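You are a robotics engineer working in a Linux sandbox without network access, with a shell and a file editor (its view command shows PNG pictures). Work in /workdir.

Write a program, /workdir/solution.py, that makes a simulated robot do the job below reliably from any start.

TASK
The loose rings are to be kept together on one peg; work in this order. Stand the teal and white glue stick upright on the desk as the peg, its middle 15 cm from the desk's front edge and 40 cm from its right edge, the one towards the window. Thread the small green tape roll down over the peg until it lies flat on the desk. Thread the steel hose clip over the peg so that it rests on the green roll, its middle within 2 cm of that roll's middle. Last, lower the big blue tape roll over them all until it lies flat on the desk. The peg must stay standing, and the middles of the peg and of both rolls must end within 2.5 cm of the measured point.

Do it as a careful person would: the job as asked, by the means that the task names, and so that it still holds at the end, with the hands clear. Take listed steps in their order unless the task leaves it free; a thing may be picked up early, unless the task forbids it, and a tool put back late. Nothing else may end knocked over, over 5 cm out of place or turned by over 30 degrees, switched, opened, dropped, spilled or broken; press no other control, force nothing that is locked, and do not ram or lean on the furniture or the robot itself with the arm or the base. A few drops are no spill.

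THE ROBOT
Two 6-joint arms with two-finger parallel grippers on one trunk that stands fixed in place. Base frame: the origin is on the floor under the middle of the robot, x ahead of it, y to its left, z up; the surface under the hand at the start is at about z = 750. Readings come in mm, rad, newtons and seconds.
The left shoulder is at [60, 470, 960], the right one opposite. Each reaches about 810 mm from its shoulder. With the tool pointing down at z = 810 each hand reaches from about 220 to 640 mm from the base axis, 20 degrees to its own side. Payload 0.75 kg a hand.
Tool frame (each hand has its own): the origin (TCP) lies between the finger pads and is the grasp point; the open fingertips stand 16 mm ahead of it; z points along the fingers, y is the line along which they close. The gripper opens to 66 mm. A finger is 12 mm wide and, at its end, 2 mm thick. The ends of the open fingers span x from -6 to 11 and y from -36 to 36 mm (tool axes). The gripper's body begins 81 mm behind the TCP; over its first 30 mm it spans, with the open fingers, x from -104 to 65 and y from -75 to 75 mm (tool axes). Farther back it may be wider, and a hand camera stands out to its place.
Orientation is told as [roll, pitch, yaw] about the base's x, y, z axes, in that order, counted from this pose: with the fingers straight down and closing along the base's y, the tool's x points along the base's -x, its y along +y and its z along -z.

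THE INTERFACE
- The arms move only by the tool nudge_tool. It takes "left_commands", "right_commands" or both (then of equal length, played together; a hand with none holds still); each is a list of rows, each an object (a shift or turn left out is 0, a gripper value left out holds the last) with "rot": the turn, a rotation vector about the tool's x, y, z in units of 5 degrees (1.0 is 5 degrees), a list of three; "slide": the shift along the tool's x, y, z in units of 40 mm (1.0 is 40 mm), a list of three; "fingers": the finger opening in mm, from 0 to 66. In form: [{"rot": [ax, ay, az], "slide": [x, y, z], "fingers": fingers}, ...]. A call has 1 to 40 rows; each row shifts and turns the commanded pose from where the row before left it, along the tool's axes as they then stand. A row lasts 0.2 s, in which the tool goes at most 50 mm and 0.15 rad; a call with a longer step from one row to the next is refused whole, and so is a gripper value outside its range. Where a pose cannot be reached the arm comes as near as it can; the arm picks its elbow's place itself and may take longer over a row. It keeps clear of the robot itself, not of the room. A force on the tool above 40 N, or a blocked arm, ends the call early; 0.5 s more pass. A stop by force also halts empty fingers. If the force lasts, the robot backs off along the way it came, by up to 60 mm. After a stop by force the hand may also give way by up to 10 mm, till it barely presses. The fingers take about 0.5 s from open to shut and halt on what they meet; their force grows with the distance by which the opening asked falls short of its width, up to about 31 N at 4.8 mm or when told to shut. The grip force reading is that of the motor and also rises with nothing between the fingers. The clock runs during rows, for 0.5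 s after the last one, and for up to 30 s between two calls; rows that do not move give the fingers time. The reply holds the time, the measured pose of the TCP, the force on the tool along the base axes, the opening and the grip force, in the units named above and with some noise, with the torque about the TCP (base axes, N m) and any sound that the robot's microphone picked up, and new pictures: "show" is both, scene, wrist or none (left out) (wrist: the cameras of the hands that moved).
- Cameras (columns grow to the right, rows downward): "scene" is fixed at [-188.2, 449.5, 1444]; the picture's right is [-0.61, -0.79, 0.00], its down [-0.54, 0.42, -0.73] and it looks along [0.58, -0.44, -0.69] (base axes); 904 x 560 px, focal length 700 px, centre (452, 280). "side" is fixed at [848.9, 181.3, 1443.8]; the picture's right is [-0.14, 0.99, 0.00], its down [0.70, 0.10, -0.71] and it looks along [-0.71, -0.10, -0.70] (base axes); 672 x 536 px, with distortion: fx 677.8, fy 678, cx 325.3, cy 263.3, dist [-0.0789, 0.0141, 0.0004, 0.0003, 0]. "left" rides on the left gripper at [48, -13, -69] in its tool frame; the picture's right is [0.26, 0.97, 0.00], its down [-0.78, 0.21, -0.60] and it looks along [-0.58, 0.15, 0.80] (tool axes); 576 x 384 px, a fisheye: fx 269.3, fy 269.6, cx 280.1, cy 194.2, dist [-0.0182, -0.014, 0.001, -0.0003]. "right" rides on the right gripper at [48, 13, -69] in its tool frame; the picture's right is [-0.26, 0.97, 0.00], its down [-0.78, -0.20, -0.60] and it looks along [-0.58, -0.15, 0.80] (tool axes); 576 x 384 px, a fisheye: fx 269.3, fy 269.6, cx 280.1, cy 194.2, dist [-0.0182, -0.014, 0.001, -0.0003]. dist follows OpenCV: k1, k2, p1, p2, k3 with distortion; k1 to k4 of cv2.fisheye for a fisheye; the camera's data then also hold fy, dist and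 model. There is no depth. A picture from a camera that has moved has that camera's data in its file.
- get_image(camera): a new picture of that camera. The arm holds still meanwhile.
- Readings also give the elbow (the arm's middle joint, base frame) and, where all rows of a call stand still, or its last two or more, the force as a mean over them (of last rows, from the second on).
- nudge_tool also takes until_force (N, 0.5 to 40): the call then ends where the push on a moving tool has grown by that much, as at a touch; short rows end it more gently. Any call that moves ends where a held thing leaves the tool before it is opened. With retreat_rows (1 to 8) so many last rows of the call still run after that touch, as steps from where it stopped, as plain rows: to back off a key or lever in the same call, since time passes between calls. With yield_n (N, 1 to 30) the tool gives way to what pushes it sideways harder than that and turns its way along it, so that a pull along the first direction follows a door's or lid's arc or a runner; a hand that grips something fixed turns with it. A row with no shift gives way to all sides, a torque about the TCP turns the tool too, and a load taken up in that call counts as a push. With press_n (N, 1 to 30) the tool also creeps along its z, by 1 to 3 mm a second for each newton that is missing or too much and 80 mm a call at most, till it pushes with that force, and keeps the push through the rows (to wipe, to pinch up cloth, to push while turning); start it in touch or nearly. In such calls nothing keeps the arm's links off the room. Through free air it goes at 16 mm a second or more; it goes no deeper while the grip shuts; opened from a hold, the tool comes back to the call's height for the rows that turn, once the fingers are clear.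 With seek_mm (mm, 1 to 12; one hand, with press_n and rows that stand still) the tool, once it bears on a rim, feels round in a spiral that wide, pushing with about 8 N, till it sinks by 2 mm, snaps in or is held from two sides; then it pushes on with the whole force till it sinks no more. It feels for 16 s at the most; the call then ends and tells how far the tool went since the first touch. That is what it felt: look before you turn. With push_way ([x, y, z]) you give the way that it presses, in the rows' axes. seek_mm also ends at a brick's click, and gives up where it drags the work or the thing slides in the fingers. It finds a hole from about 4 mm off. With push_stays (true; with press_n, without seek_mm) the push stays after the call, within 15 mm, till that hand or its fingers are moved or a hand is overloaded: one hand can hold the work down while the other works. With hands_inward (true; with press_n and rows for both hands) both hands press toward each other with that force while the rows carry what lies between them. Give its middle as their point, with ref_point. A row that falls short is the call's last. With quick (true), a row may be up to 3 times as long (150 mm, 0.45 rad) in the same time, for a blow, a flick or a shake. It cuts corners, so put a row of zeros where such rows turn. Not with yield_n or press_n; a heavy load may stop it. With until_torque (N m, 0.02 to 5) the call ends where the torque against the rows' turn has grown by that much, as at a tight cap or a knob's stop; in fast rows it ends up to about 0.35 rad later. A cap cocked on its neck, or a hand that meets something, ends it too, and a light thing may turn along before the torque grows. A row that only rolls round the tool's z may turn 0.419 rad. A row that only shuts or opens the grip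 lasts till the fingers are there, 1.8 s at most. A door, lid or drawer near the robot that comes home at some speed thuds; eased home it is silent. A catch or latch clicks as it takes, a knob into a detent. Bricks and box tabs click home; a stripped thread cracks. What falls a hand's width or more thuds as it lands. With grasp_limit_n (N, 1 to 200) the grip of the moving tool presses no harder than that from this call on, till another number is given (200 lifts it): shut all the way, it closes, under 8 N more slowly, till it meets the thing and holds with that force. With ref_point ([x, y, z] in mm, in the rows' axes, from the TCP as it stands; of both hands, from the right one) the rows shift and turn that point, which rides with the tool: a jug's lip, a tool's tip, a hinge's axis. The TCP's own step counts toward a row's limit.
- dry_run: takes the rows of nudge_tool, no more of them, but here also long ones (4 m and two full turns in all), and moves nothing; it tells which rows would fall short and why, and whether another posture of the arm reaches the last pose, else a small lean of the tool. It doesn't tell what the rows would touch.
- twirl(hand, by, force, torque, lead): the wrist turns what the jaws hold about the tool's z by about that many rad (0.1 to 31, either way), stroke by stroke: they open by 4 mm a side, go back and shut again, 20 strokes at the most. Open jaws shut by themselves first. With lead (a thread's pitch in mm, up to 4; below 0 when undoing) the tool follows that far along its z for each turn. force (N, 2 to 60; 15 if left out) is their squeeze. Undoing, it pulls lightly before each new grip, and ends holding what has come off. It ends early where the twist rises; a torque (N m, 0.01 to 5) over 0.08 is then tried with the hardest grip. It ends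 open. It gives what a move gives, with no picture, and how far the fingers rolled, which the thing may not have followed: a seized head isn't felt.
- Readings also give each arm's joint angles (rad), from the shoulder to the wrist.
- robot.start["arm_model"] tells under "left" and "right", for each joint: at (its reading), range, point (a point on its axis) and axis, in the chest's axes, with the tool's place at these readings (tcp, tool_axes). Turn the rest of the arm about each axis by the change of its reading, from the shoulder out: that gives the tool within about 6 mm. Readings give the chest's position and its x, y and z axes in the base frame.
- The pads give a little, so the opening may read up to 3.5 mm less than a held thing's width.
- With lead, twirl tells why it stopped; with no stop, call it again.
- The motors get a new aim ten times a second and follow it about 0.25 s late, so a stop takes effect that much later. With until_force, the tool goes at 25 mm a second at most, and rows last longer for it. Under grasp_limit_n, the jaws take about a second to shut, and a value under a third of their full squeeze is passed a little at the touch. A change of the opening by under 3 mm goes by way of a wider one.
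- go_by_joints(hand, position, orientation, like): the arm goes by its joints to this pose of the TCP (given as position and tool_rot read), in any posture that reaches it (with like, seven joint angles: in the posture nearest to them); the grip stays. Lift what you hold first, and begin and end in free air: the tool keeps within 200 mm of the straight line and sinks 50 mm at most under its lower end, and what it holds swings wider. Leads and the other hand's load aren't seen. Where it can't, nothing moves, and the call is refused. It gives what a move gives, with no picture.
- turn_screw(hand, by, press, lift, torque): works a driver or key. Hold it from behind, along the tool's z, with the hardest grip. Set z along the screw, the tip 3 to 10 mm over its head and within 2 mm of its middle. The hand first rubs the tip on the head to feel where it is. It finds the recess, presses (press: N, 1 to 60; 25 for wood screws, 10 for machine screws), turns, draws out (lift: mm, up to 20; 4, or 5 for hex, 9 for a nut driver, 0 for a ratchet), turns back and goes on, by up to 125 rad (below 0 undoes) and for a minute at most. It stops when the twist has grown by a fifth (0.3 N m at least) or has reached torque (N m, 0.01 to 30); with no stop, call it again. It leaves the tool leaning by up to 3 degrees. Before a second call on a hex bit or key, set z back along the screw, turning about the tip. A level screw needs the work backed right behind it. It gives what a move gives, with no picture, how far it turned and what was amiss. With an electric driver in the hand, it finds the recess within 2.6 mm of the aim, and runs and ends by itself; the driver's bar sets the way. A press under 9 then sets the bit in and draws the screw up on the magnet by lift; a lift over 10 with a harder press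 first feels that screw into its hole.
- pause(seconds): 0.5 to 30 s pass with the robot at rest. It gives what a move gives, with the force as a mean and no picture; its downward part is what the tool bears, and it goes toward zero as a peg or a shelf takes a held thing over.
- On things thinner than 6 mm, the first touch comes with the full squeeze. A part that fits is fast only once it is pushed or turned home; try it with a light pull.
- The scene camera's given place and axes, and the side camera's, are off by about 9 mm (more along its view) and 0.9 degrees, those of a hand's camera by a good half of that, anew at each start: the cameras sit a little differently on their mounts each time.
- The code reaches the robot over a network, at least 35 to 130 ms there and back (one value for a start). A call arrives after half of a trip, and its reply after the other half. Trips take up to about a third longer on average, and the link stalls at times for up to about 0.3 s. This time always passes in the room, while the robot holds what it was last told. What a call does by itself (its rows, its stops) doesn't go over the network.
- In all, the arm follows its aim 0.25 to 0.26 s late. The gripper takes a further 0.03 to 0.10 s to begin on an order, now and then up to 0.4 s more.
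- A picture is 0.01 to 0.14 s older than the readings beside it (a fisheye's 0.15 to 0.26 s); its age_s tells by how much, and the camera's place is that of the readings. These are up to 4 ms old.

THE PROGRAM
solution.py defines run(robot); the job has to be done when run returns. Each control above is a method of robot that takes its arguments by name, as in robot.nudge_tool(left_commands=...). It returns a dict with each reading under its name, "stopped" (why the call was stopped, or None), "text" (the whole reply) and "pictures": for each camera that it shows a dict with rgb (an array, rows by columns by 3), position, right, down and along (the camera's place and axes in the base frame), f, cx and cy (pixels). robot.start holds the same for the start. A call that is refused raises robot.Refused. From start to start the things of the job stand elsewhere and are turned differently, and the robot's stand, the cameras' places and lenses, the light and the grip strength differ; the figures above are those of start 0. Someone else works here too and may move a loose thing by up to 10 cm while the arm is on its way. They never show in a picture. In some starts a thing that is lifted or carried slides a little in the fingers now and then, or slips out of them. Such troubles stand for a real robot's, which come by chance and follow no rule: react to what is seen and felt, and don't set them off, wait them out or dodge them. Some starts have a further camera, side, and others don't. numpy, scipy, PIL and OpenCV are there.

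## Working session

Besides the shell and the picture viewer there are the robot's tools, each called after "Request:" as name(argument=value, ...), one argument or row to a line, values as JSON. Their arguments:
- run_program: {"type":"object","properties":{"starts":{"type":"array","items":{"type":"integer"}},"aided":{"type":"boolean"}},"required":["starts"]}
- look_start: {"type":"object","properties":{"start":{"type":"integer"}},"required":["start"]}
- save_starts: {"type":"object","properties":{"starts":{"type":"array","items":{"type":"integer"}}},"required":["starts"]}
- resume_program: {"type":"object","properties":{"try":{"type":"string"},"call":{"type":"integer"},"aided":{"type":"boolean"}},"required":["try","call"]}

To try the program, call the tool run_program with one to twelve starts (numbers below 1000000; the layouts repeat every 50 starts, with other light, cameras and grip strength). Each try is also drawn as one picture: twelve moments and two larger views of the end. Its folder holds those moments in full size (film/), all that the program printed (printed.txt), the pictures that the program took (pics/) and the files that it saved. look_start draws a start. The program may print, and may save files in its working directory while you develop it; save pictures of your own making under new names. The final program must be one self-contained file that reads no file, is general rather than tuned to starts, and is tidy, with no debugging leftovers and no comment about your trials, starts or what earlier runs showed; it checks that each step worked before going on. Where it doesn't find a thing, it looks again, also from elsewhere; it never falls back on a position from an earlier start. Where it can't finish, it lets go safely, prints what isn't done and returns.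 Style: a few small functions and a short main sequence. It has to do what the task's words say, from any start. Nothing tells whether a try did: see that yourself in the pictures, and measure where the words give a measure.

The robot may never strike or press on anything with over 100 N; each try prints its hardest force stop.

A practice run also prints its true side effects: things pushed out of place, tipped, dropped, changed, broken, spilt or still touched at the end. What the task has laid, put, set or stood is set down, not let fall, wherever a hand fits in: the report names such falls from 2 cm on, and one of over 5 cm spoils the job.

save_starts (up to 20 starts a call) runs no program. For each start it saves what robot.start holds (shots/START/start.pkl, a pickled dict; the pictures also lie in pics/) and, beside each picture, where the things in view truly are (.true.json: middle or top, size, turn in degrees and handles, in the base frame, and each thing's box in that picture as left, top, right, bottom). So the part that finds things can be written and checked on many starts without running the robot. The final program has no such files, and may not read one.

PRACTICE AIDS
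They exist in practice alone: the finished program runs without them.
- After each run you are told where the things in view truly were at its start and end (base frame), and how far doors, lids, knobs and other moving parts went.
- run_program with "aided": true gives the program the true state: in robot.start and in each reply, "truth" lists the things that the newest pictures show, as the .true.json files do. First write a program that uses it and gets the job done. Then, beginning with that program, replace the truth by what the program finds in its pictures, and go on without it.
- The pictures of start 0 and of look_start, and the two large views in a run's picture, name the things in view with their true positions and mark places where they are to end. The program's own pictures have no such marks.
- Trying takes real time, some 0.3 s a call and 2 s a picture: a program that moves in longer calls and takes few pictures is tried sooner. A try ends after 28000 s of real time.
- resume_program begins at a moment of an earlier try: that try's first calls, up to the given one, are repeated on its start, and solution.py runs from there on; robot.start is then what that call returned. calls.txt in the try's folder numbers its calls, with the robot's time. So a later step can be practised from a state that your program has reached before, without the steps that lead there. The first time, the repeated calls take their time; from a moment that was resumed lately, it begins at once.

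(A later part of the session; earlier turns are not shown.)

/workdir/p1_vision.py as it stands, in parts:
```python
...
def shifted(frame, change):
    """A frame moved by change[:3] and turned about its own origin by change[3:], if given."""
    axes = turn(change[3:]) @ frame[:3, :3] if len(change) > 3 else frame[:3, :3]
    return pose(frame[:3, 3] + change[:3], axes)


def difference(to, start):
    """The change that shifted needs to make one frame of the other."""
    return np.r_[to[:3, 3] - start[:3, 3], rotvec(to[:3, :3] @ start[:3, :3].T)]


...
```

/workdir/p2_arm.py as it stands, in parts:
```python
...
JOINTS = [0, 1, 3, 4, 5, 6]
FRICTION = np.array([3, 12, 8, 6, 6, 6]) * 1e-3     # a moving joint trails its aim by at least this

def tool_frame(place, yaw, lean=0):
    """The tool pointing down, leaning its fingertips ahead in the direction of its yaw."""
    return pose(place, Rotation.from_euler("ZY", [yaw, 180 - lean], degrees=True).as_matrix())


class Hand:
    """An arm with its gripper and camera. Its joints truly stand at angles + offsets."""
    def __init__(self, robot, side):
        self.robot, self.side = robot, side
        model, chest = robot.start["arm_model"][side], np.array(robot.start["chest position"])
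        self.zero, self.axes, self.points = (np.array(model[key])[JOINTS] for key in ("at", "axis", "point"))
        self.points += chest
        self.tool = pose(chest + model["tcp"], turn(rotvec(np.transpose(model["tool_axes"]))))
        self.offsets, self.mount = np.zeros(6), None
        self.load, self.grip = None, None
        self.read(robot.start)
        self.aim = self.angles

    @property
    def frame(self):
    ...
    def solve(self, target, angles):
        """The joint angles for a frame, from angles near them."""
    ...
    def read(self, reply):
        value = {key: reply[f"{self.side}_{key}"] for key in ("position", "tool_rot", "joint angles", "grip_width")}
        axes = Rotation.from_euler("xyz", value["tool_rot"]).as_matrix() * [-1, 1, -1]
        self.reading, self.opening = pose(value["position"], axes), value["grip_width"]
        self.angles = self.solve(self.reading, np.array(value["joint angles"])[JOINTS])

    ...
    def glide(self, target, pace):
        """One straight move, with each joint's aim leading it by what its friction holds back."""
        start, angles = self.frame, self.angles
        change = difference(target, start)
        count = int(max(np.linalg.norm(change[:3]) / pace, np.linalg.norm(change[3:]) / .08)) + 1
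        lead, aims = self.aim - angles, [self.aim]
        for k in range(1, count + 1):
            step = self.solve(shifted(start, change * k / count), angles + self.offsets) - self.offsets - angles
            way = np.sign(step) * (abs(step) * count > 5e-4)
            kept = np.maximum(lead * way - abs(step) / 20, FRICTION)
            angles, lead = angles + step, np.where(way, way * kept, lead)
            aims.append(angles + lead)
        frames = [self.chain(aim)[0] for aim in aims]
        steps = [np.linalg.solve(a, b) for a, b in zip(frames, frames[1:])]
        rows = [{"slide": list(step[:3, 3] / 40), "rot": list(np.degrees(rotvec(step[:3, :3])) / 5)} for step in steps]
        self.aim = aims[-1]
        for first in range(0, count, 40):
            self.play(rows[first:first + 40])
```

```bash
cd /workdir && cat runs/005_start0/out.txt; tail -5 runs/005_start0/calls.txt | cut -c1-300
```

```text
-> [ 300.  350. 1000.]
   err [ 0.8 -0.9  1.6] [-0.6  0.3  0.1] dq [-6.6  3.1 -8.2 11.4  6.  -6.9] lag [  3.6 -15.1  16.2  -5.4 -12.    0.9]
-> [ 400.  -70. 1000.]
   err [-0.7  0.9 -0.4] [0.1 0.4 0. ] dq [-0.4  3.  -3.9  7.3  4.1 -2. ] lag [ -2.6   9.   11.9  -1.3 -10.1  -4. ]
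   err [ 0.5 -0.6 -4.2] [-0.1  0.4 -0.1] dq [-2.9  5.2  4.7  4.1 -3.8 -1.1] lag [  0.2 -17.2   7.  -10.1  -6.    7.1]
   err [ 0.6 -1.3 -1.3] [-0.6  0.2 -0.2] dq [-0.8  4.9 -5.4 -4.9 10.5  2.9] lag [  3.8 -21.8  -2.6  -5.1  -4.5   4.2]
-> [400. -70. 970.]
   err [-1.   0.4  0.7] [0.1 0.3 0.1] dq [ 0.  -0.4 -2.2  6.   4.7 -3.4] lag [  3.8  12.4  10.2   0.  -10.7  -2.6]
   err [-0.3 -0.5 -1.6] [-0.2 -0.   0.1] dq [ 0.3  0.4  4.3 -1.6 -2.7 -1.1] lag [ 3.5 12.   5.8 -4.4 -7.8  7.1]
   err [-2.1 -0.3 -0.8] [-0.1  0.7 -0. ] dq [-0.3  1.2 -1.4  9.1 10.3 -1.5] lag [ 3.7 10.9 -6.6 -3.1 -4.3  8.6]
-> [400. -70. 945.]
   err [-0.8  0.2  0.7] [-0.1  0.4 -0.1] dq [ 0.4  1.  -5.1  3.2  9.3  2. ] lag [  3.3  11.   13.1  -9.2 -15.3   6.5]
   err [-0.4 -0.9 -2.4] [-0.3 -0.1  0.2] dq [ 0.4  0.9  6.2 -2.9 -4.1 -3. ] lag [  3.  -12.9   6.6  -6.1 -10.7  -3. ]
   err [-2.3  0.2 -2.5] [ 0.2  0.6 -0.2] dq [ 0.3  0.8  6.2 10.7 -1.9  0.3] lag [  2.7 -13.6 -14.2  -4.7   7.9   5.7]
-> [400. -70. 920.]
   err [-1.3 -0.1  0.6] [-0.1  0.1  0.4] dq [ 0.9 -2.5  1.5  2.8  3.2 -7.8] lag [ 1.7 14.5  6.5 -8.8 -9.2  1.8]
   err [ 0.7 -0.4 -0.1] [ 0.1 -0.1  0. ] dq [-1.8 -0.4  1.5  1.  -3.  -2.6] lag [-1.2 14.8 -9.5 -9.6 -6.   8.6]
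   err [ 0.3 -1.  -0.1] [-0.2  0.2 -0.1] dq [-1.7  0.9 -2.4 -0.1  6.5  0.1] lag [ 4.7 13.9 -7.  -9.5 -0.5  8.5]
-> [400. -70. 900.]
   err [-0.2 -1.3  0.5] [-0.2  0.1 -0.1] dq [-1.3 -2.1  0.7 -0.2  5.5  0.6] lag [  5.8  14.8   7.3  -9.3 -11.5   7.9]
   err [-0.2  0.3  0.2] [-0.  -0.4  0.5] dq [ 1.8 -1.9  3.4 -4.2 -5.5 -5.1] lag [  4.   16.6 -11.4  -5.1  -5.7  -0.9]
   err [-0.8 -0.1 -1.1] [ 0.2  0.5 -0.4] dq [-1.6  1.1  1.4  9.5  0.6  2. ] lag [ -1.4  15.4 -12.7  -3.5   5.4   4. ]
-> [400. -70. 890.]
   err [ 0.2 -0.8 -0.7] [-0.2  0.1  0.4] dq [ -2.4   1.5  -0.9   4.1   3.6 -11.1] lag [  5.4  13.3   8.9 -10.1  -9.6   5.1]
   err [-0.3 -0.4 -2.1] [-0.2 -0.   0.5] dq [ -0.6   2.4   3.1   1.9  -3.5 -10.7] lag [  5.8 -14.4   5.8 -11.8  -5.9  16.7]
   err [-1.  -1.1 -0.8] [-0.5  0.4 -0.2] dq [ 0.7  1.9 -3.  -2.2 12.1  5.6] lag [  5.1 -16.2  -5.   -9.6  -6.1  10.6]
   wait 1 [-1.  -0.8 -0.1] [-0.4  0.3 -0.1] lag [  5.  -15.   -5.  -10.4  -5.4  12.9]
   wait 3 [-0.7 -0.1  1.4] [-0.3  0.3 -0.1] lag [  4.5 -14.1  -1.4 -10.2  -7.8  12.3]
   wait 10 [-0.4  1.1  3.6] [-0.1  0.1  0. ] lag [  3.6 -12.1   1.9 -10.8  -8.2  13.7]
-> [402. -70. 890.]
   err [-0.9  0.2  1. ] [0.3 0.4 0.1] dq [-1.9 -2.6  0.7 12.7  2.1 -9.2] lag [-1.1 14.6  7.3 -6.7 -9.8  3.2]
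   err [ 0.4  0.1 -0.7] [ 0.2  0.  -0.1] dq [-1.2  1.1  1.2  2.6 -4.2 -1.4] lag [ 4.2 13.4 -9.2 -8.7 -5.5  7.4]
   err [ 0.  -0.4 -1.1] [-0.1  0.1 -0.1] dq [-0.3  2.1 -0.2 -0.7  1.2  1.8] lag [  4.4 -14.1  -8.9  -7.9   4.8   5.6]
-> [400. -68. 890.]
   err [-0.2  0.1 -0.6] [-0.2 -0.1 -0.1] dq [ 2.2  1.7 -1.1 -6.5  1.5  6.3] lag [  1.9 -15.7  -7.8  -1.3  -7.5  -0.3]
   err [-0.9  0.6 -1. ] [0.3 0.4 0.1] dq [ -1.5   1.1   1.8  13.1  -2.8 -10. ] lag [ -1.5 -16.7   6.2  -7.1  -4.7   4. ]
   err [-1.  -1.1 -0.8] [-0.4  0.3  0.1] dq [-0.2  0.9 -0.9  1.1  9.  -3.2] lag [  3.2 -17.6  -7.1  -7.5  -3.    9.2]
-> [400. -70. 890.]
   err [-1.1 -0.8 -3.2] [-0.4  0.3 -0. ] dq [ 1.1  4.8  1.4 -1.9  2.8  2. ] lag [ -4.1 -22.1   6.6  -5.7  -8.8   7.1]
   err [-0.8  0.  -2.7] [-0.   0.2 -0.1] dq [ 0.7  3.2  4.   1.7 -5.1  1. ] lag [ -4.8 -25.1 -12.    4.3  -3.5  -7. ]
   err [-0.2 -0.2 -1. ] [-0.3  0.1  0.4] dq [-0.1  3.4 -3.6  0.6  6.2 -7.5] lag [ -4.6 -28.4  -8.2  -6.6  -0.2   0.5]
-> [400. -70. 892.]
   err [ 0.2 -0.4 -0.6] [-0.1  0.1  0.2] dq [-1.4  1.3 -0.5  2.2  1.3 -6. ] lag [ -3.2 -29.4   8.5  -8.8  -7.3  12. ]
   err [-0.5 -0.4 -0.4] [-0.1  0.1 -0.3] dq [ 0.7 -0.4  1.6 -1.6  0.9  7.1] lag [  2.3 -28.9   6.9  -7.1  -8.1   4.6]
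   err [-0.1  1.3  1.1] [ 0.5 -0.   0.3] dq [ -0.7  -2.    1.    9.1  -5.9 -10.2] lag [ -2.3 -27.   -9.   -3.1  -2.1   4.2]
-> [400. -70. 890.]
   err [-0.2  0.4 -0.4] [ 0.1 -0.1  0. ] dq [ 0.8  0.2  1.7 -0.2 -3.8  0.6] lag [ 2.2 11.8  6.3 -5.8  1.6  5.4]
   err [-0.6 -0.6 -1. ] [-0.5  0.3  0.2] dq [ 0.6  3.2 -3.9 -1.6  9.8 -1.5] lag [-3.6  8.7 -4.1 -4.2 -3.8 -4.5]
   err [-0.5  0.  -1.8] [ 0.2  0.6 -0.3] dq [-2.2  3.5 -0.2 11.   0.9 -1.7] lag [ -1.3 -15.5   8.2  -5.   -6.9   7.7]
-> [ 400.  -70. 1000.]
   err [-1.  -0.5 -7.9] [-0.8  0.7  0.4] dq [-0.  12.1  3.7  2.5  3.3 -8.1] lag [  3.  -24.1 -11.7  -8.5   2.7   2.1]
   err [ 1.   0.  -0.4] [-0.3 -0.1  0. ] dq [ 0.2  3.8 -4.9 -4.8  3.2  0.1] lag [  2.8 -27.2  -6.6  -3.6  -9.2   5.9]
   err [-0.6  1.3  0.1] [ 0.4 -0.  -0.1] dq [ 1.2 -1.7  3.6  3.8 -7.9  2.8] lag [  1.6 -25.4   4.4   2.2  -1.1   3.1]
   wait 1 [-1.   1.2  0. ] [ 0.3  0.1 -0.1] lag [  1.1 -25.5   4.7   2.4  -3.3   2.5]
   wait 3 [-1.6  1.   0.2] [ 0.5  0.1 -0.1] lag [  1.3 -22.8   1.1   0.1  -1.4   3.7]
   wait 10 [-2.8  0.9  1.7] [0.5 0.  0. ] lag [ -0.3 -17.9  -1.9  -0.   -1.4   4.1]
-> [ 330. -300. 1000.]
   err [-1.3 -0.5 -2.9] [0.4 0.6 0.4] dq [ -9.3   0.6   8.4  19.6  -4.5 -22. ] lag [  6.3 -12.6  -0.4 -13.6  10.5  16. ]
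   err [-1.4 -2.1 -1.8] [ 0.2  0.7 -0. ] dq [-10.6  -1.2   5.2  14.3   4.6 -14.6] lag [ 16.4 -11.3 -13.2 -26.9   5.8  29.5]
   err [0.7 0.1 1.2] [-0.  -0.5 -0.1] dq [ 2.9 -2.7 -0.1 -7.6 -3.7  6.7] lag [ 12.9  14.7 -12.8 -18.6  -2.3  22.1]
-> [ 330. -300.  970.]
   err [-0.5 -0.2  1.1] [0.6 0.1 0. ] dq [ -7.3  -5.7   2.2  15.9  -1.  -13.9] lag [ 4.3 18.6  5.8 -9.9 -5.   7.9]
   err [-0.1 -0.6 -0.6] [ 0.1  0.1 -0. ] dq [-3.8 -0.7  2.7  4.9 -2.2 -5.2] lag [  7.6  19.  -10.7 -14.    8.2  12.4]
   err [ 0.  -0.5 -0.5] [0.1 0.1 0.1] dq [-3.4 -0.3  2.   4.3 -1.9 -6.4] lag [ 10.8  19.3 -12.6 -18.1   9.9  18.5]
-> [ 330. -300.  945.]
   err [-0.6  1.2 -1.1] [ 0.1  0.2 -0.1] dq [ 3.8  3.9 -0.3  0.9 -0.6  6.3] lag [  6.9  13.5   8.3 -18.7  -5.4  11.7]
   err [-0.8 -1.7 -1.9] [-0.4  0.1  0.5] dq [ -3.    0.5   5.4  -0.4  -0.8 -12.2] lag [ -0.  -12.5   2.9 -18.3   6.8   6.2]
   err [-0.5 -1.6 -0.3] [-0.3  0.1  0.5] dq [ -4.1  -1.2   1.    1.7   5.2 -14.9] lag [  7.1 -11.3  -9.  -20.    1.5  20.9]
-> [ 330. -300.  920.]
   err [ 0.8  0.1 -0.5] [ 0.1 -0.  -0.1] dq [-2.5  2.5  0.1  3.4 -4.6 -3.5] lag [  9.3   9.5   7.9 -23.2  -1.4  23.4]
   err [-0.4 -0.9 -1.3] [-0.3  0.1 -0.2] dq [ 1.3  2.5  1.3 -7.6  1.6  8.7] lag [  8.  -14.5   6.7 -15.4   4.4  14.5]
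   err [ 0.   0.5 -1.2] [ 0.5  0.1 -0. ] dq [ -4.4   1.7   3.8  14.6  -9.  -12.2] lag [  1.4 -16.1 -11.8  -8.6   3.    6.2]
-> [ 330. -300.  900.]
   err [-0.8  0.4 -0.2] [0.6 0.1 0. ] dq [ -4.6  -2.5   4.4  20.1  -5.4 -17.7] lag [  7.6  14.5   3.6 -27.9  -0.6  23.7]
   err [-1.3 -0.6 -1.1] [ 0.1  0.2 -0. ] dq [-2.  -1.1  5.2  7.6 -2.2 -6.7] lag [  9.4  15.5 -13.2 -34.4   8.2  29.5]
   err [ 0.8 -0.1 -0.1] [-0.2  0.  -0.1] dq [ 0.4  3.2 -3.5 -5.7  2.6  5.7] lag [  8.9  12.3  -9.4 -28.3   5.5  23.5]
-> [ 330. -300.  890.]
   err [-2.2  3.1 -0.1] [0.6 0.1 0.3] dq [ 6.7 -2.2  4.  15.9 -6.3 -9.6] lag [ 2.2 14.2  4.  -9.9  0.3  3.6]
   err [-1.  -0.1 -1.5] [0.  0.3 0.1] dq [-1.1  2.6  2.5  7.7 -1.3 -8.8] lag [ -1.9  11.5 -10.5 -16.8   7.3  14.8]
   err [-0.3 -0.5 -0.6] [-0.2  0.1  0. ] dq [ 0.   1.6 -0.3 -2.4  2.9  0.8] lag [  3.  -13.6 -10.  -13.9   4.3  13.6]
   wait 1 [0.1 0.2 0.1] [0.  0.2 0.1] lag [  4.6 -13.1  -8.1 -22.5   4.2  22.4]
   wait 3 [0.8 0.6 1.2] [0.1 0.1 0.1] lag [  4.4 -12.1  -5.1 -21.6   2.2  20.7]
   wait 10 [2.3 1.2 3.2] [ 0.3 -0.3  0.1] lag [  6.2  -9.2  -1.8 -24.1   3.   24.5]
-> [ 332. -300.  890.]
   err [ 1.1 -0.3  0.9] [ 0.3 -0.1 -0.3] dq [-4.5 -1.9 -0.3  5.8 -2.9 -3.1] lag [  1.5  13.9   8.3 -29.7  -3.1  27.4]
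   err [ 0.1 -1.6 -1. ] [-0.   0.  -0.2] dq [-4.6  0.2  4.1  0.5 -4.2 -1.3] lag [  7.6  13.7   4.2 -29.8  10.2  28.5]
   err [-1.  -1.3 -1. ] [-0.6  0.4  0.1] dq [  2.1   2.5  -1.6 -11.   10.6   8.1] lag [  5.3  11.2  -6.4 -18.8  -0.6  20.3]
-> [ 330. -298.  890.]
   err [-1.6  1.9 -1. ] [ 0.8  0.5 -0.9] dq [ 1.6  1.6  2.4 18.7 -4.   6.8] lag [  3.3 -13.6   5.6 -12.7  -2.   13.1]
   err [-1.2  0.  -0.2] [0.1 0.3 0.3] dq [ -2.4  -1.6   1.6  13.8   2.5 -17.2] lag [ -0.6 -11.9  -9.6 -25.5   3.5  11.2]
   err [ 1.3 -0.2  0.6] [ 0.1 -0.4  0.4] dq [ -3.7  -1.3   0.9   2.5  -6.6 -12.5] lag [  6.7  13.3 -10.5 -27.3   0.6  22.9]
-> [ 330. -300.  890.]
   err [-2.1  0.4 -1.3] [ 0.6  0.7 -1.1] dq [-0.4  0.2  4.  15.5  0.1  9.6] lag [ -2.6 -12.2   4.   -9.5   5.9  13.2]
   err [-0.9  0.   0. ] [-0.   0.5  0.4] dq [ -2.9   0.4  -2.5  13.9   8.7 -19.7] lag [  0.4 -12.7  -5.5 -22.7  -2.8  13.7]
   err [0.2 0.  0.2] [-0.   0.   0.4] dq [ -2.2  -0.   -0.9   5.7   0.7 -12.9] lag [  5.2 -12.6   8.9 -27.6  -6.7  25.6]
-> [ 330. -300.  892.]
   err [-0.3 -1.6 -1.4] [-0.5  0.2 -0.1] dq [  0.5   3.2   0.5 -12.5   3.9  10.7] lag [  4.6 -15.6  -8.5 -14.9   2.1  14.3]
   err [-0.3  2.9  1. ] [0.9 0.  0.5] dq [ -1.5  -1.6  -0.4  29.1  -5.8 -29.5] lag [  6.  -13.8  -8.1 -23.1  -0.2  23.5]
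   err [0.7 0.9 1.3] [ 0.4 -0.2  0. ] dq [-1.8 -2.9 -0.4  8.9 -4.  -7.8] lag [  7.7  14.9  -7.7 -30.6  10.   29.8]
-> [ 330. -300.  890.]
   err [ 0.9 -0.9 -0.6] [ 0.1 -0.5  0. ] dq [ -2.7  -1.2   6.5  -4.7 -14.1   0.3] lag [ 10.3  15.7   1.5 -25.4   8.1  29.1]
   err [-1.9  1.8 -1.7] [ 0.9  0.8 -1.1] dq [-0.4  3.9  1.8 25.7 -1.9  2.8] lag [ 10.6  11.7  -9.8 -19.7   9.3  26.3]
   err [-1.   1.1 -0.6] [-0.2  0.3  1.2] dq [ -0.1   3.5  -3.3  14.6   6.4 -32.7] lag [ 10.7 -15.5  -6.4 -33.1   2.8  26.7]
-> [ 330. -300. 1000.]
   err [-0.4 -3.5 -1. ] [-0.8 -0.1 -0.1] dq [ -0.8  -3.4   5.2 -14.9   3.9   4.4] lag [ 11.5  -8.6 -13.2 -18.    2.1  21.4]
   err [-0.5  2.6  1.5] [ 0.8 -0.   0.7] dq [ -1.6  -2.3  -1.4  18.   -3.8 -18.7] lag [ 13.   14.3 -11.5 -12.   -2.2  12.7]
   err [-2.2  0.5 -1.1] [0.3 0.4 0.3] dq [-1.3 -2.3  4.9 12.2  1.  -9.4] lag [ 14.2  16.6   3.1 -23.3   5.   21.2]
   wait 1 [-2.7 -0.2 -1.9] [0.1 0.5 0.3] lag [ 14.3  16.8   0.9 -21.5   3.9  21.1]
   wait 3 [-3.4 -0.2 -2.9] [0.  0.7 0.3] lag [ 12.9  16.1  -1.3 -21.    3.8  19.5]
   wait 10 [-3.9 -0.7 -4.4] [-0.1  0.9  0.3] lag [ 13.9  14.8  -4.4 -22.    4.2  21.9]
-> [ 400.   60. 1000.]
   err [-1.9 -1.7 -2.4] [-0.   0.3  0.3] dq [ -1.  -76.3 158.6   6.4 -79.2  -4.1] lag [   4.    88.3 -166.6   -0.4   85.2   -1.9]
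83 120.7 s pause
84 124.3 s pause
85 134.9 s pause
86 138.5 s nudge_tool
87 139.3 s nudge_tool
```

```bash
cd /workdir && cat > x_exp.py <<'E'

import pickle
np.set_printoptions(precision=1,suppress=True,linewidth=200)
def run(robot):
    L,R=Hand(robot,'left'),Hand(robot,'right')
    f=open('out.txt','w'); LOG=[]
    def go(H,T,pace=25,n=2):
        print('->',T[:3,3],file=f)
        for k in range(n):
            a=H.angles; H.glide(T,pace); d=difference(H.frame,T); LOG.append((H.side,k,a,H.angles,H.aim,T))
            print('   err',d[:3],np.degrees(d[3:]),'dq',(H.angles-H.solve(T,H.angles))*1e3,'lag',(H.aim-H.angles)*1e3,file=f)
    for H in (L,R):
        rpy=Rotation.from_matrix(H.reading[:3,:3]*[-1,1,-1]).as_euler('xyz'); T=H.reading; H.aim=H.angles
        r=robot.go_by_joints(hand=H.side,position=list(T[:3,3]),orientation=list(rpy),like=robot.start[H.side+'_joint angles'])
        H.read(r); print(r['text'],difference(H.frame,T),(H.aim-H.angles)*1e3,file=f)
    go(L,tool_frame([300,350,1000],-20),n=1)
    for x,y,yaw,lean in((400,-70,50,20),(330,-300,30,0),(400,60,57,25)):
        for z in (940,915,900,890):
            T=tool_frame([x,y,z],yaw,lean); go(R,T,25 if z==940 else 8)
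        for d in ([2,0,0],[0,2,0],[0,0,0],[0,0,2],[0,0,0],[0,0,50]):
            T=tool_frame(np.add([x,y,z],d),yaw,lean); go(R,T,10)
    f.close(); pickle.dump(LOG,open('log.pkl','wb'))
E
cat p1_vision.py p2_arm.py x_exp.py > solution.py
```

```text
(no output)
```

Request:
run_program(
  starts=[0],
)

```text
start 0: the program crashed; ended at 50 s after 48 calls; force stops 0; side effects: none; picture: runs/006_start0/film.png
truly, at the start (base frame, mm): glue stick middle [461.0, 128.0, 798.0], turned 107.0 degrees; teal desk front strip top [385.0, 400.0, 750.0], turned -90.0 degrees; insulating tape middle [450.0, 8.0, 759.0], turned -76.0 degrees; hose clip middle [309.0, -174.0, 756.0], turned -58.0 degrees; masking tape middle [310.0, 334.0, 762.0], turned 21.0 degrees; mode dial middle [546.0, 181.0, 802.0], turned to 0.0 degrees (shut 0.0, open 60.0); speed dial middle [546.0, 246.0, 802.0], turned to 90.0 degrees (shut 0.0, open 180.0); blue-spot cap middle [561.0, 83.0, 821.0], turned -90.0 degrees; rear belt selector middle [546.0, 312.0, 802.0], turned to 0.0 degrees (shut -45.0, open 45.0); emergency stop button middle [608.0, 179.0, 819.0], slid to 0.0 (shut 0.0, open 6.0); blue-topped cylinder middle [561.0, 83.0, 789.0], turned -90.0 degrees; reset button middle [609.0, 230.0, 794.0], slid to -0.0 (shut 0.0, open 3.0); front belt selector middle [546.0, 378.0, 802.0], turned to 0.0 degrees (shut -45.0, open 45.0); jog button middle [609.0, 265.0, 794.0], slid to -0.0 (shut 0.0, open 3.0); green-spot cap middle [561.0, 11.0, 821.0], turned -40.0 degrees; yellow-spot cap middle [629.0, 83.0, 821.0], turned 10.0 degrees
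truly, at the end (base frame, mm): glue stick middle [461.0, 128.0, 798.0], turned 107.0 degrees; teal desk front strip top [385.0, 400.0, 750.0], turned -90.0 degrees; insulating tape middle [450.0, 8.0, 759.0], turned -76.0 degrees; hose clip middle [309.0, -174.0, 756.0], turned -58.0 degrees; masking tape middle [310.0, 334.0, 762.0], turned 21.0 degrees; blue-spot cap middle [561.0, 83.0, 821.0], turned -90.0 degrees; green-spot cap middle [561.0, 11.0, 821.0], turned -40.0 degrees; blue-topped cylinder middle [561.0, 83.0, 789.0], turned -90.0 degrees; green-topped cylinder middle [561.0, 11.0, 789.0], turned -40.0 degrees; mode dial middle [546.0, 181.0, 802.0], turned to 0.0 degrees (shut 0.0, open 60.0); yellow-spot cap middle [629.0, 83.0, 821.0], turned 10.0 degrees; grey test piece tray middle [595.0, 47.0, 759.0], turned -90.0 degrees; orange-spot cap middle [629.0, 11.0, 821.0], turned 60.0 degrees; emergency stop button middle [608.0, 179.0, 819.0], slid to 0.0 (shut 0.0, open 6.0); speed dial middle [546.0, 246.0, 802.0], turned to 90.0 degrees (shut 0.0, open 180.0); yellow-topped cylinder middle [629.0, 83.0, 789.0], turned 10.0 degrees
truly, parts that move: mode dial turns from 0 (shut) to 60 (open) degrees: 0 at the start, 0 to 0 on the way, 0 at the end; speed dial turns from 0 (shut) to 180 (open) degrees: 90 at the start, 90 to 90 on the way, 90 at the end; rear belt selector turns from -45 (shut) to 45 (open) degrees: 0 at the start, 0 to 0 on the way, 0 at the end; emergency stop button slides from 0 (shut) to 6 (open) mm: 0 at the start, 0 to 0 on the way, 0 at the end; reset button slides from 0 (shut) to 3 (open) mm: -0 at the start, -0 to -0 on the way, -0 at the end; front belt selector turns from -45 (shut) to 45 (open) degrees: 0 at the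 start, 0 to 0 on the way, 0 at the end; jog button slides from 0 (shut) to 3 (open) mm: -0 at the start, -0 to -0 on the way, -0 at the end; power switch turns from -11 (shut) to 11 (open) degrees: 11 at the start, 11 to 11 on the way, 11 at the end
Traceback (most recent call last):
  File "solution.py", line 378, in run
    T=tool_frame([x,y,z],yaw,lean); go(R,T,25 if z==940 else 8)
                                    ~~^^^^^^^^^^^^^^^^^^^^^^^^^
  File "solution.py", line 369, in go
    a=H.angles; H.glide(T,pace); d=difference(H.frame,T); LOG.append((H.side,k,a,H.angles,H.aim,T))
                ~~~~~~~^^^^^^^^
  File "solution.py", line 359, in glide
    self.play(rows[first:first + 40])
    ~~~~~~~~~^^^^^^^^^^^^^^^^^^^^^^^^
  File "solution.py", line 336, in play
    reply = self.robot.nudge_tool(**{f"{self.side}_commands": rows})
Refused: row 1 steps farther than a row can; nothing moved
```

```bash
cd /workdir && cat runs/006_start0/out.txt
```

```text
time_s: 0.8
left_position: [369.3, 197.0, 1007.7]
left_tool_rot: [0.01, 0.009, -0.001]
left_wrist_force: [-0.1, -0.6, 4.6]
left_torque: [0.01, 0.03, -0.01]
left_grip_width: 66.2
left_gripper_force: 0.0
left_joint angles: [0.724, 0.197, 0.0, 1.491, 0.0, 1.468, 0.721]
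left_elbow: [147.8, 390.7, 1242.5]
right_position: [279.6, -77.4, 1036.7]
right_tool_rot: [-0.011, 0.005, 0.0]
right_wrist_force: [4.3, 8.3, 5.9]
right_torque: [-0.24, 0.24, 0.0]
right_grip_width: 66.0
right_gripper_force: 0.1
right_joint angles: [1.061, 0.325, 0.0, 1.208, 0.0, 1.62, 1.059]
right_elbow: [133.0, -337.8, 1226.3]
chest position: [0.0, 0.1, 960.1]
chest axes: [[1.0, 0.0, 0.0], [0.0, 1.0, 0.0], [0.0, 0.0, 1.0]] [ 0.  -0.  -0.9  0.   0.  -0. ] [-0.1 -2.3  0.1  0.2 -0.7 -0.1]
time_s: 1.6
left_position: [369.2, 197.1, 1007.4]
left_tool_rot: [0.011, 0.011, -0.002]
left_wrist_force: [0.1, 0.1, 4.4]
left_torque: [-0.02, 0.03, 0.0]
left_grip_width: 66.2
left_gripper_force: 0.1
left_joint angles: [0.724, 0.199, 0.0, 1.491, 0.0, 1.468, 0.721]
left_elbow: [147.8, 390.7, 1242.5]
right_position: [279.6, -77.3, 1035.1]
right_tool_rot: [-0.014, 0.007, 0.002]
right_wrist_force: [0.8, 0.4, 4.7]
right_torque: [0.03, -0.07, 0.0]
right_grip_width: 66.0
right_gripper_force: 0.0
right_joint angles: [1.061, 0.328, 0.0, 1.21, 0.0, 1.62, 1.059]
right_elbow: [137.0, -336.4, 1227.1]
chest position: [0.0, 0.1, 960.1]
chest axes: [[1.0, 0.0, 0.0], [0.0, 1.0, 0.0], [0.0, 0.0, 1.0]] [ 0.3  0.4 -1.7 -0.  -0.   0. ] [-0.7 -4.4  0.9  2.  -0.   1.4]
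-> [ 300.  350. 1000.]
   err [ 0.2  0.1 -3.1] [ 0.3  1.1 -0.2] dq [-3.7 15.3 -3.4  4.1  6.8 -7.5] lag [  0.7 -27.3  11.4   1.9 -12.8   1.5]
-> [400. -70. 940.]
   err [ -1.9  -0.2 -11.2] [-1.  1. -0.] dq [ 2.2 20.1  1.4  1.1  2.6  1.9] lag [-5.2 -8.1  6.6  4.9 -8.6 -7.9]
   err [  1.1  -0.7 -10.4] [-0.9  0.6 -0. ] dq [-1.9 21.1 -1.6 -1.7 -1.4 -1.1] lag [ -3.1 -33.1  -6.4  -4.3  -7.1  -6.7]
-> [400. -70. 915.]
   err [-1.9 -0.3 -8.6] [-0.6  1.2 -0.2] dq [-0.2 16.8 -1.7  8.9  6.   0.3] lag [  3.2  -4.8   9.7  -2.9 -12.    5.7]
   err [ -1.4  -1.6 -11.9] [-0.8  0.7 -0.2] dq [ 0.6 17.8  8.9 -2.  -7.7  5.3] lag [  2.6 -29.8   0.7  -4.   -4.    0.4]
-> [400. -70. 900.]
   err [-2.7 -2.8 -8.9] [-0.7  0.6 -0.2] dq [ 1.1  8.5 14.1 -2.3 -5.6  6. ] lag [ -4.1   3.5  -6.1   8.3  -0.4 -12. ]
   err [-3.3 -2.8 -7.5] [-0.9  0.9  0.3] dq [-0.   8.3  7.9  4.8  6.9 -8.4] lag [ -4.  -20.3 -15.9   3.4  -0.9  -3.3]
-> [400. -70. 890.]
   err [ -2.1  -4.  -10. ] [-1.1  0.6 -0.1] dq [ 0.2 11.1 13.1 -7.7 -3.2  6.1] lag [-4.2  0.9 -5.1  1.7 -2.8 -0.1]
   err [-3.1 -3.  -9.1] [-0.9  1.1 -0.2] dq [-0.4 11.5  8.3  4.4  4.3  1.8] lag [ -3.8 -23.5 -16.3   1.6   1.7  -7.8]
-> [402. -70. 890.]
   err [ 0.2 -0.5 -3.4] [-0.5  0.1  0.3] dq [ 0.2  7.4 -1.7 -4.3  1.3 -2.8] lag [ -3.9 -30.5 -13.9  -1.7  -7.3  -4.8]
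   err [-1.2 -1.7 -5.8] [-0.4  0.5 -0.4] dq [-0.1  7.2  6.5 -0.8 -2.6  7.6] lag [ -3.7 -37.4   1.5   6.8  -4.6  -1.6]
-> [400. -68. 890.]
   err [-2.4 -2.9 -4.9] [-0.9  0.5  0.1] dq [ 1.2  3.7  7.7 -4.7  5.7  1.3] lag [  1.8 -40.7 -15.7  -1.3   0.3  -2.9]
   err [-0.8 -0.1 -0.9] [-0.1  0.1  0.2] dq [ 0.7  0.4  2.   1.2 -0.4 -3.4] lag [ -3.7 -41.  -17.3   4.8  -5.6  -2.6]
-> [400. -70. 890.]
   err [-1.3 -2.7 -3.6] [-0.2  0.3 -0.1] dq [-2.3 -1.2 14.1  3.1 -7.8 -2.8] lag [ -1.2 -39.5  -6.1   1.6   1.8   0.2]
   err [-2.2 -4.3 -9.1] [-1.2  0.5  0. ] dq [ 0.4  9.3 12.5 -9.2  0.2  4.6] lag [  2.6   2.7 -20.5   3.2   5.8   1.4]
-> [400. -70. 892.]
   err [-1.6 -0.1 -6. ] [-0.7  0.8  0.2] dq [ 0.6 13.7 -5.5  5.7  9.8 -4.6] lag [  2.  -25.7 -14.3   0.3  -3.8  -1.4]
   err [-1.  -2.4 -8.5] [-0.9  0.6 -0. ] dq [-0.9 13.6  3.7 -2.5  1.7  0.6] lag [ -2.1 -38.7   4.3  -3.5  -7.7   5.4]
-> [400. -70. 890.]
   err [-0.3  0.  -3.4] [-0.2  0.2  0.1] dq [ 0.3  6.6  0.1  0.4 -1.7 -1.3] lag [  2.7 -44.8  -8.1   5.6  -5.7  -4.7]
   err [0.  0.9 0.8] [ 0.4  0.  -0.4] dq [ 0.4 -1.4  0.6  2.7 -4.2  6.6] lag [  2.3 -43.1  -8.7   2.9  10.2  -0.6]
-> [400. -70. 940.]
   err [-1.6 -2.7 -5.2] [-0.8  0.4  0.1] dq [ 0.1  2.8 10.4 -3.8  0.8 -0.8] lag [  2.1 -42.9 -18.4  -2.2   5.2  -5.2]
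   err [-0.4  0.7  0.7] [ 0.3  0.1 -0.3] dq [ 0.5 -1.9  1.6  3.2 -3.6  4.8] lag [  1.7 -40.9 -19.4   2.8  -2.4   1.2]
-> [ 330. -300.  940.]
   err [-0.9 -0.5 -6. ] [-0.7  0.7  0.4] dq [ 2.3 15.9  3.4 -3.8 -2.2 -3.5] lag [ -5.3 -35.    4.6  -2.2   8.2  -2.5]
   err [-1.9 -1.6 -0.4] [-0.   0.6 -0.2] dq [-4.4 -1.6  3.4  5.8  7.  -3.2] lag [ -0.8 -32.6 -11.4   0.2   1.1   9.2]
-> [ 330. -300.  915.]
   err [-1.4 -1.5 -5. ] [-0.7  0.8 -0.1] dq [-0.2 13.5  2.8 -2.6  1.9  2.7] lag [ 3.2 -1.5  5.2 -3.4 -7.9  6.4]
   err [-2.   0.  -5.6] [-0.4  0.9  0.1] dq [ 1.7 14.   4.4  3.  -2.5 -2.1] lag [  1.5 -26.  -12.4   3.   -5.3  -3.9]
-> [ 330. -300.  900.]
   err [-3.2 -2.1 -5.7] [-0.5  0.9 -0.2] dq [-0.7 10.1 10.   0.9 -2.1  2.4] lag [-2.3  1.9 -2.  -6.9 -3.9  3.6]
   err [-3.6 -2.3 -5.7] [-0.9  0.7  0.4] dq [ 3.9  9.5 10.7 -7.5 -1.   0.5] lag [ -0.9 -21.5 -18.7   0.7   7.   -6.5]
-> [ 330. -300.  890.]
   err [-4.3 -0.6 -4.8] [-0.2  0.8  0.1] dq [ 2.8  6.1 11.6  5.5 -3.9 -2.7] lag [-5.8  5.9 -3.6  0.5 -2.1 -3.8]
   err [-2.4 -2.3 -4.6] [-0.5  0.6 -0.3] dq [-1.2  7.9  8.5 -1.7 -2.3  5.3] lag [ -4.4 -19.9 -16.5  -4.3   8.3   0.7]
-> [ 332. -300.  890.]
   err [-1.7  0.1 -1.6] [-0.   0.5 -0.2] dq [0.4 3.1 2.5 5.1 1.3 1.1] lag [ -4.7 -22.8 -18.3   0.9   6.9  -7.1]
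   err [ 2.3 -0.   0.5] [-0.1 -0.3  0.4] dq [-1.2  2.4 -5.1 -5.  -1.2 -5.9] lag [ -3.5 -25.1 -13.   -1.   -4.8  -1.2]
-> [ 330. -298.  890.]
   err [-2.4 -0.6 -2.4] [-0.   0.6 -0.5] dq [-1.   3.6  5.1  6.6  1.   3.9] lag [  4.  -28.5   2.9  -0.6   5.    2.1]
   err [-0.5 -0.7 -2.4] [-0.3 -0.   0.2] dq [ 1.4  3.7  5.  -4.7 -6.5  0.7] lag [  2.5 -31.9 -13.   -1.3   0.5  -6.7]
-> [ 330. -300.  890.]
   err [-0.   0.8 -0.1] [0.1 0.1 0.1] dq [ 0.9  1.4 -1.4  2.4 -0.1 -1.9] lag [ -3.9 -33.  -11.5   3.6   6.1  -4.5]
   err [-2.1 -3.2 -0.9] [-0.4  0.1 -0.4] dq [-2.  -5.3 10.4 -5.8  0.1  7.8] lag [ -1.8 -27.6  -2.4  -0.2   6.   -1.8]
-> [ 330. -300.  892.]
   err [-4.  -1.8 -5.2] [-0.5  0.8 -0.2] dq [ 1.5  7.5 11.4  0.9 -2.   4.6] lag [  1.5   4.5 -19.4   5.1   8.  -10.6]
   err [-0.2 -0.8 -2.4] [-0.3  0.5  0.4] dq [-1.3  8.8 -1.6 -0.9  2.8 -8.3] lag [ -1.7 -20.8 -17.3  -5.1   5.   -2.1]
-> [ 330. -300.  890.]
   err [-2.4 -0.5 -2.5] [-0.2  0.7 -0.4] dq [1.1 5.2 3.5 3.1 3.2 6. ] lag [  1.9 -25.7   4.5   2.9  -9.2   0. ]
   err [-0.4 -1.  -2.1] [-0.4  0.1  0.1] dq [ 1.   4.6  2.5 -5.8 -2.   2.9] lag [ -4.  -30.1 -10.5  -0.2  -7.1  -8.9]
-> [ 330. -300.  940.]
   err [-1.4 -1.3 -3.1] [-0.4  0.5  0.3] dq [-0.1  6.   4.4 -1.8  1.7 -4.8] lag [ -3.9 -31.7 -12.4   7.8   4.3  -4. ]
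   err [0.3 0.6 0.5] [ 0.3  0.  -0.5] dq [-2.  -0.3 -1.5  5.4 -0.4  4.4] lag [ -1.9 -31.1 -10.7   2.3  -5.6   1.6]
-> [400.  60. 940.]
   err [ -2.7  -2.  -15. ] [-1.6  1.  -0.1] dq [ 2.4 19.8  4.9 -1.6  8.6  4.7] lag [  0.6  -7.8 -12.9   7.6  -2.6 -10.7]
   err [ -0.3   1.2 -11.5] [-0.7  0.8  0.5] dq [ -1.1  24.1 -10.5   9.2   3.7 -11. ] lag [ -1.9 -36.1  -2.2  -1.6  -9.7   0.6]
-> [400.  60. 915.]
   err [-0.3 -1.9 -7.8] [-0.9  0.5 -0.3] dq [-0.4 10.9  1.3 -3.2  5.1  5.9] lag [  3.4 -46.5   6.7  -2.8 -11.1   0.1]
   err [-0.6  0.8 -5. ] [-0.1  0.2  0.1] dq [ 1.   7.7  1.8  2.  -6.1 -0.4] lag [  2.4 -53.6  -9.8   4.   -4.7  -5.6]
-> [400.  60. 900.]
```

```bash
cd /workdir && python3 - <<'E'
s=open('p2_arm.py').read()
s=s.replace("FRICTION = np.array([3, 12, 8, 6, 6, 6]) * 1e-3     # a moving joint trails its aim by at least this",
"SLACK = np.array([6, 34, 18, 7, 9, 7]) * 1e-3       # a joint's aim moves this far before it turns back\nNEGLIGIBLE = np.array([.7, 1, 1.5, 3, 3, 6]) * 1e-3")
s=s.replace("        self.aim = self.angles\n\n    @property","        self.aim, self.way = self.angles, np.zeros(6)\n\n    @property")
s=s.replace("            self.aim = self.angles\n","            self.aim, self.way = self.angles, np.zeros(6)\n")
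a=s.index("        lead, aims =");b=s.index("        frames = ")
s=s[:a]+'''        aims = [self.aim]
        for k in range(1, count + 1):
            step = self.solve(shifted(start, change * k / count), angles + self.offsets) - self.offsets - angles
            way = np.where(abs(step) * count > NEGLIGIBLE, np.sign(step), self.way)
            aims.append(aims[-1] + step + (way - self.way) * SLACK / 2)
            angles, self.way = angles + step, way
'''+s[b:]
open('p2_arm.py','w').write(s)
s=open('x_exp.py').read()
a=s.index("    for H in (L,R):");b=s.index("    go(L,")
s=s[:a]+s[b:]
s=s.replace("go(R,T,25 if","go(R,T,20 if").replace("pace=25","pace=20").replace("[0,0,2],[0,0,0],","")
open('x_exp.py','w').write(s)
E
cat p1_vision.py p2_arm.py x_exp.py > solution.py
```

```text
(no output)
```

Request:
run_program(
  starts=[2,11],
)

```text
start 2: the program ran to its end; ended at 54 s after 49 calls; force stops 0; side effects: none; picture: runs/007_start2/film.png
truly, at the start (base frame, mm): glue stick middle [469.0, 112.0, 798.0], turned 2.0 degrees; teal desk front strip top [385.0, 400.0, 750.0], turned -90.0 degrees; insulating tape middle [421.0, 11.0, 759.0], turned 141.0 degrees; hose clip middle [379.0, -156.0, 756.0], turned 36.0 degrees; masking tape middle [435.0, 247.0, 762.0], turned 65.0 degrees; blue-spot cap middle [561.0, 83.0, 821.0], turned -90.0 degrees; mode dial middle [546.0, 181.0, 802.0], turned to 0.0 degrees (shut 0.0, open 60.0); speed dial middle [546.0, 246.0, 802.0], turned to 90.0 degrees (shut 0.0, open 180.0); green-spot cap middle [561.0, 11.0, 821.0], turned -40.0 degrees; blue-topped cylinder middle [561.0, 83.0, 789.0], turned -90.0 degrees; emergency stop button middle [608.0, 179.0, 819.0], slid to 0.0 (shut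 0.0, open 6.0); green-topped cylinder middle [561.0, 11.0, 789.0], turned -40.0 degrees; rear belt selector middle [546.0, 312.0, 802.0], turned to 0.0 degrees (shut -45.0, open 45.0); yellow-spot cap middle [629.0, 83.0, 821.0], turned 10.0 degrees; reset button middle [609.0, 230.0, 794.0], slid to -0.0 (shut 0.0, open 3.0); orange-spot cap middle [629.0, 11.0, 821.0], turned 60.0 degrees
truly, at the end (base frame, mm): glue stick middle [469.0, 112.0, 798.0], turned 2.0 degrees; teal desk front strip top [385.0, 400.0, 750.0], turned -90.0 degrees; insulating tape middle [421.0, 11.0, 759.0], turned 141.0 degrees; hose clip middle [379.0, -156.0, 756.0], turned 36.0 degrees; masking tape middle [435.0, 247.0, 762.0], turned 65.0 degrees; blue-spot cap middle [561.0, 83.0, 821.0], turned -90.0 degrees; green-spot cap middle [561.0, 11.0, 821.0], turned -40.0 degrees; blue-topped cylinder middle [561.0, 83.0, 789.0], turned -90.0 degrees; green-topped cylinder middle [561.0, 11.0, 789.0], turned -40.0 degrees; mode dial middle [546.0, 181.0, 802.0], turned to 0.0 degrees (shut 0.0, open 60.0); yellow-spot cap middle [629.0, 83.0, 821.0], turned 10.0 degrees; orange-spot cap middle [629.0, 11.0, 821.0], turned 60.0 degrees; emergency stop button middle [608.0, 179.0, 819.0], slid to 0.0 (shut 0.0, open 6.0); grey test piece tray middle [595.0, 47.0, 759.0], turned -90.0 degrees; speed dial middle [546.0, 246.0, 802.0], turned to 90.0 degrees (shut 0.0, open 180.0); yellow-topped cylinder middle [629.0, 83.0, 789.0], turned 10.0 degrees
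truly, parts that move: mode dial turns from 0 (shut) to 60 (open) degrees: 0 at the start, 0 to 0 on the way, 0 at the end; speed dial turns from 0 (shut) to 180 (open) degrees: 90 at the start, 90 to 90 on the way, 90 at the end; emergency stop button slides from 0 (shut) to 6 (open) mm: 0 at the start, 0 to 0 on the way, 0 at the end; rear belt selector turns from -45 (shut) to 45 (open) degrees: 0 at the start, 0 to 0 on the way, 0 at the end; reset button slides from 0 (shut) to 3 (open) mm: -0 at the start, -0 to -0 on the way, -0 at the end; front belt selector turns from -45 (shut) to 45 (open) degrees: 0 at the start, 0 to 0 on the way, 0 at the end; power switch turns from -11 (shut) to 11 (open) degrees: 11 at the start, 11 to 11 on the way, 11 at the end; jog button slides from 0 (shut) to 3 (open) mm: -0 at the start, -0 to -0 on the way, -0 at the end

start 11: the program ran to its end; ended at 54 s after 49 calls; force stops 0; side effects: none; picture: runs/007_start11/film.png
truly, at the start (base frame, mm): glue stick middle [451.0, -20.0, 798.0], turned 46.0 degrees; teal desk front strip top [385.0, 400.0, 750.0], turned -90.0 degrees; insulating tape middle [357.0, 54.0, 759.0], turned 121.0 degrees; hose clip middle [356.0, -202.0, 756.0], turned 53.0 degrees; masking tape middle [313.0, 293.0, 762.0], turned -24.0 degrees; reject bin middle [595.0, -235.0, 775.0], turned -90.0 degrees; pass bin middle [595.0, -105.0, 775.0], turned -90.0 degrees; green-spot cap middle [561.0, 11.0, 821.0], turned -40.0 degrees; green-topped cylinder middle [561.0, 11.0, 789.0], turned -40.0 degrees; mode dial middle [546.0, 181.0, 802.0], turned to 0.0 degrees (shut 0.0, open 60.0); blue-spot cap middle [561.0, 83.0, 821.0], turned -90.0 degrees; speed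 dial middle [546.0, 246.0, 802.0], turned to 90.0 degrees (shut 0.0, open 180.0); orange-spot cap middle [629.0, 11.0, 821.0], turned 60.0 degrees; blue-topped cylinder middle [561.0, 83.0, 789.0], turned -90.0 degrees; rear belt selector middle [546.0, 312.0, 802.0], turned to 0.0 degrees (shut -45.0, open 45.0); orange-topped cylinder middle [629.0, 11.0, 789.0], turned 60.0 degrees
truly, at the end (base frame, mm): glue stick middle [451.0, -20.0, 798.0], turned 46.0 degrees; teal desk front strip top [385.0, 400.0, 750.0], turned -90.0 degrees; insulating tape middle [357.0, 54.0, 759.0], turned 121.0 degrees; hose clip middle [356.0, -202.0, 756.0], turned 53.0 degrees; masking tape middle [313.0, 293.0, 762.0], turned -24.0 degrees; blue-spot cap middle [561.0, 83.0, 821.0], turned -90.0 degrees; green-spot cap middle [561.0, 11.0, 821.0], turned -40.0 degrees; blue-topped cylinder middle [561.0, 83.0, 789.0], turned -90.0 degrees; green-topped cylinder middle [561.0, 11.0, 789.0], turned -40.0 degrees; mode dial middle [546.0, 181.0, 802.0], turned to 0.0 degrees (shut 0.0, open 60.0); yellow-spot cap middle [629.0, 83.0, 821.0], turned 10.0 degrees; orange-spot cap middle [629.0, 11.0, 821.0], turned 60.0 degrees; grey test piece tray middle [595.0, 47.0, 759.0], turned -90.0 degrees; emergency stop button middle [608.0, 179.0, 819.0], slid to 0.0 (shut 0.0, open 6.0); speed dial middle [546.0, 246.0, 802.0], turned to 90.0 degrees (shut 0.0, open 180.0); yellow-topped cylinder middle [629.0, 83.0, 789.0], turned 10.0 degrees
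truly, parts that move: mode dial turns from 0 (shut) to 60 (open) degrees: 0 at the start, 0 to 0 on the way, 0 at the end; speed dial turns from 0 (shut) to 180 (open) degrees: 90 at the start, 90 to 90 on the way, 90 at the end; rear belt selector turns from -45 (shut) to 45 (open) degrees: 0 at the start, 0 to 0 on the way, 0 at the end; front belt selector turns from -45 (shut) to 45 (open) degrees: 0 at the start, 0 to 0 on the way, 0 at the end; power switch turns from -11 (shut) to 11 (open) degrees: 11 at the start, 11 to 11 on the way, 11 at the end; jog button slides from 0 (shut) to 3 (open) mm: -0 at the start, -0 to -0 on the way, -0 at the end; reset button slides from 0 (shut) to 3 (open) mm: -0 at the start, -0 to -0 on the way, -0 at the end; emergency stop button slides from 0 (shut) to 6 (open) mm: 0 at the start, 0 to 0 on the way, 0 at the end
```

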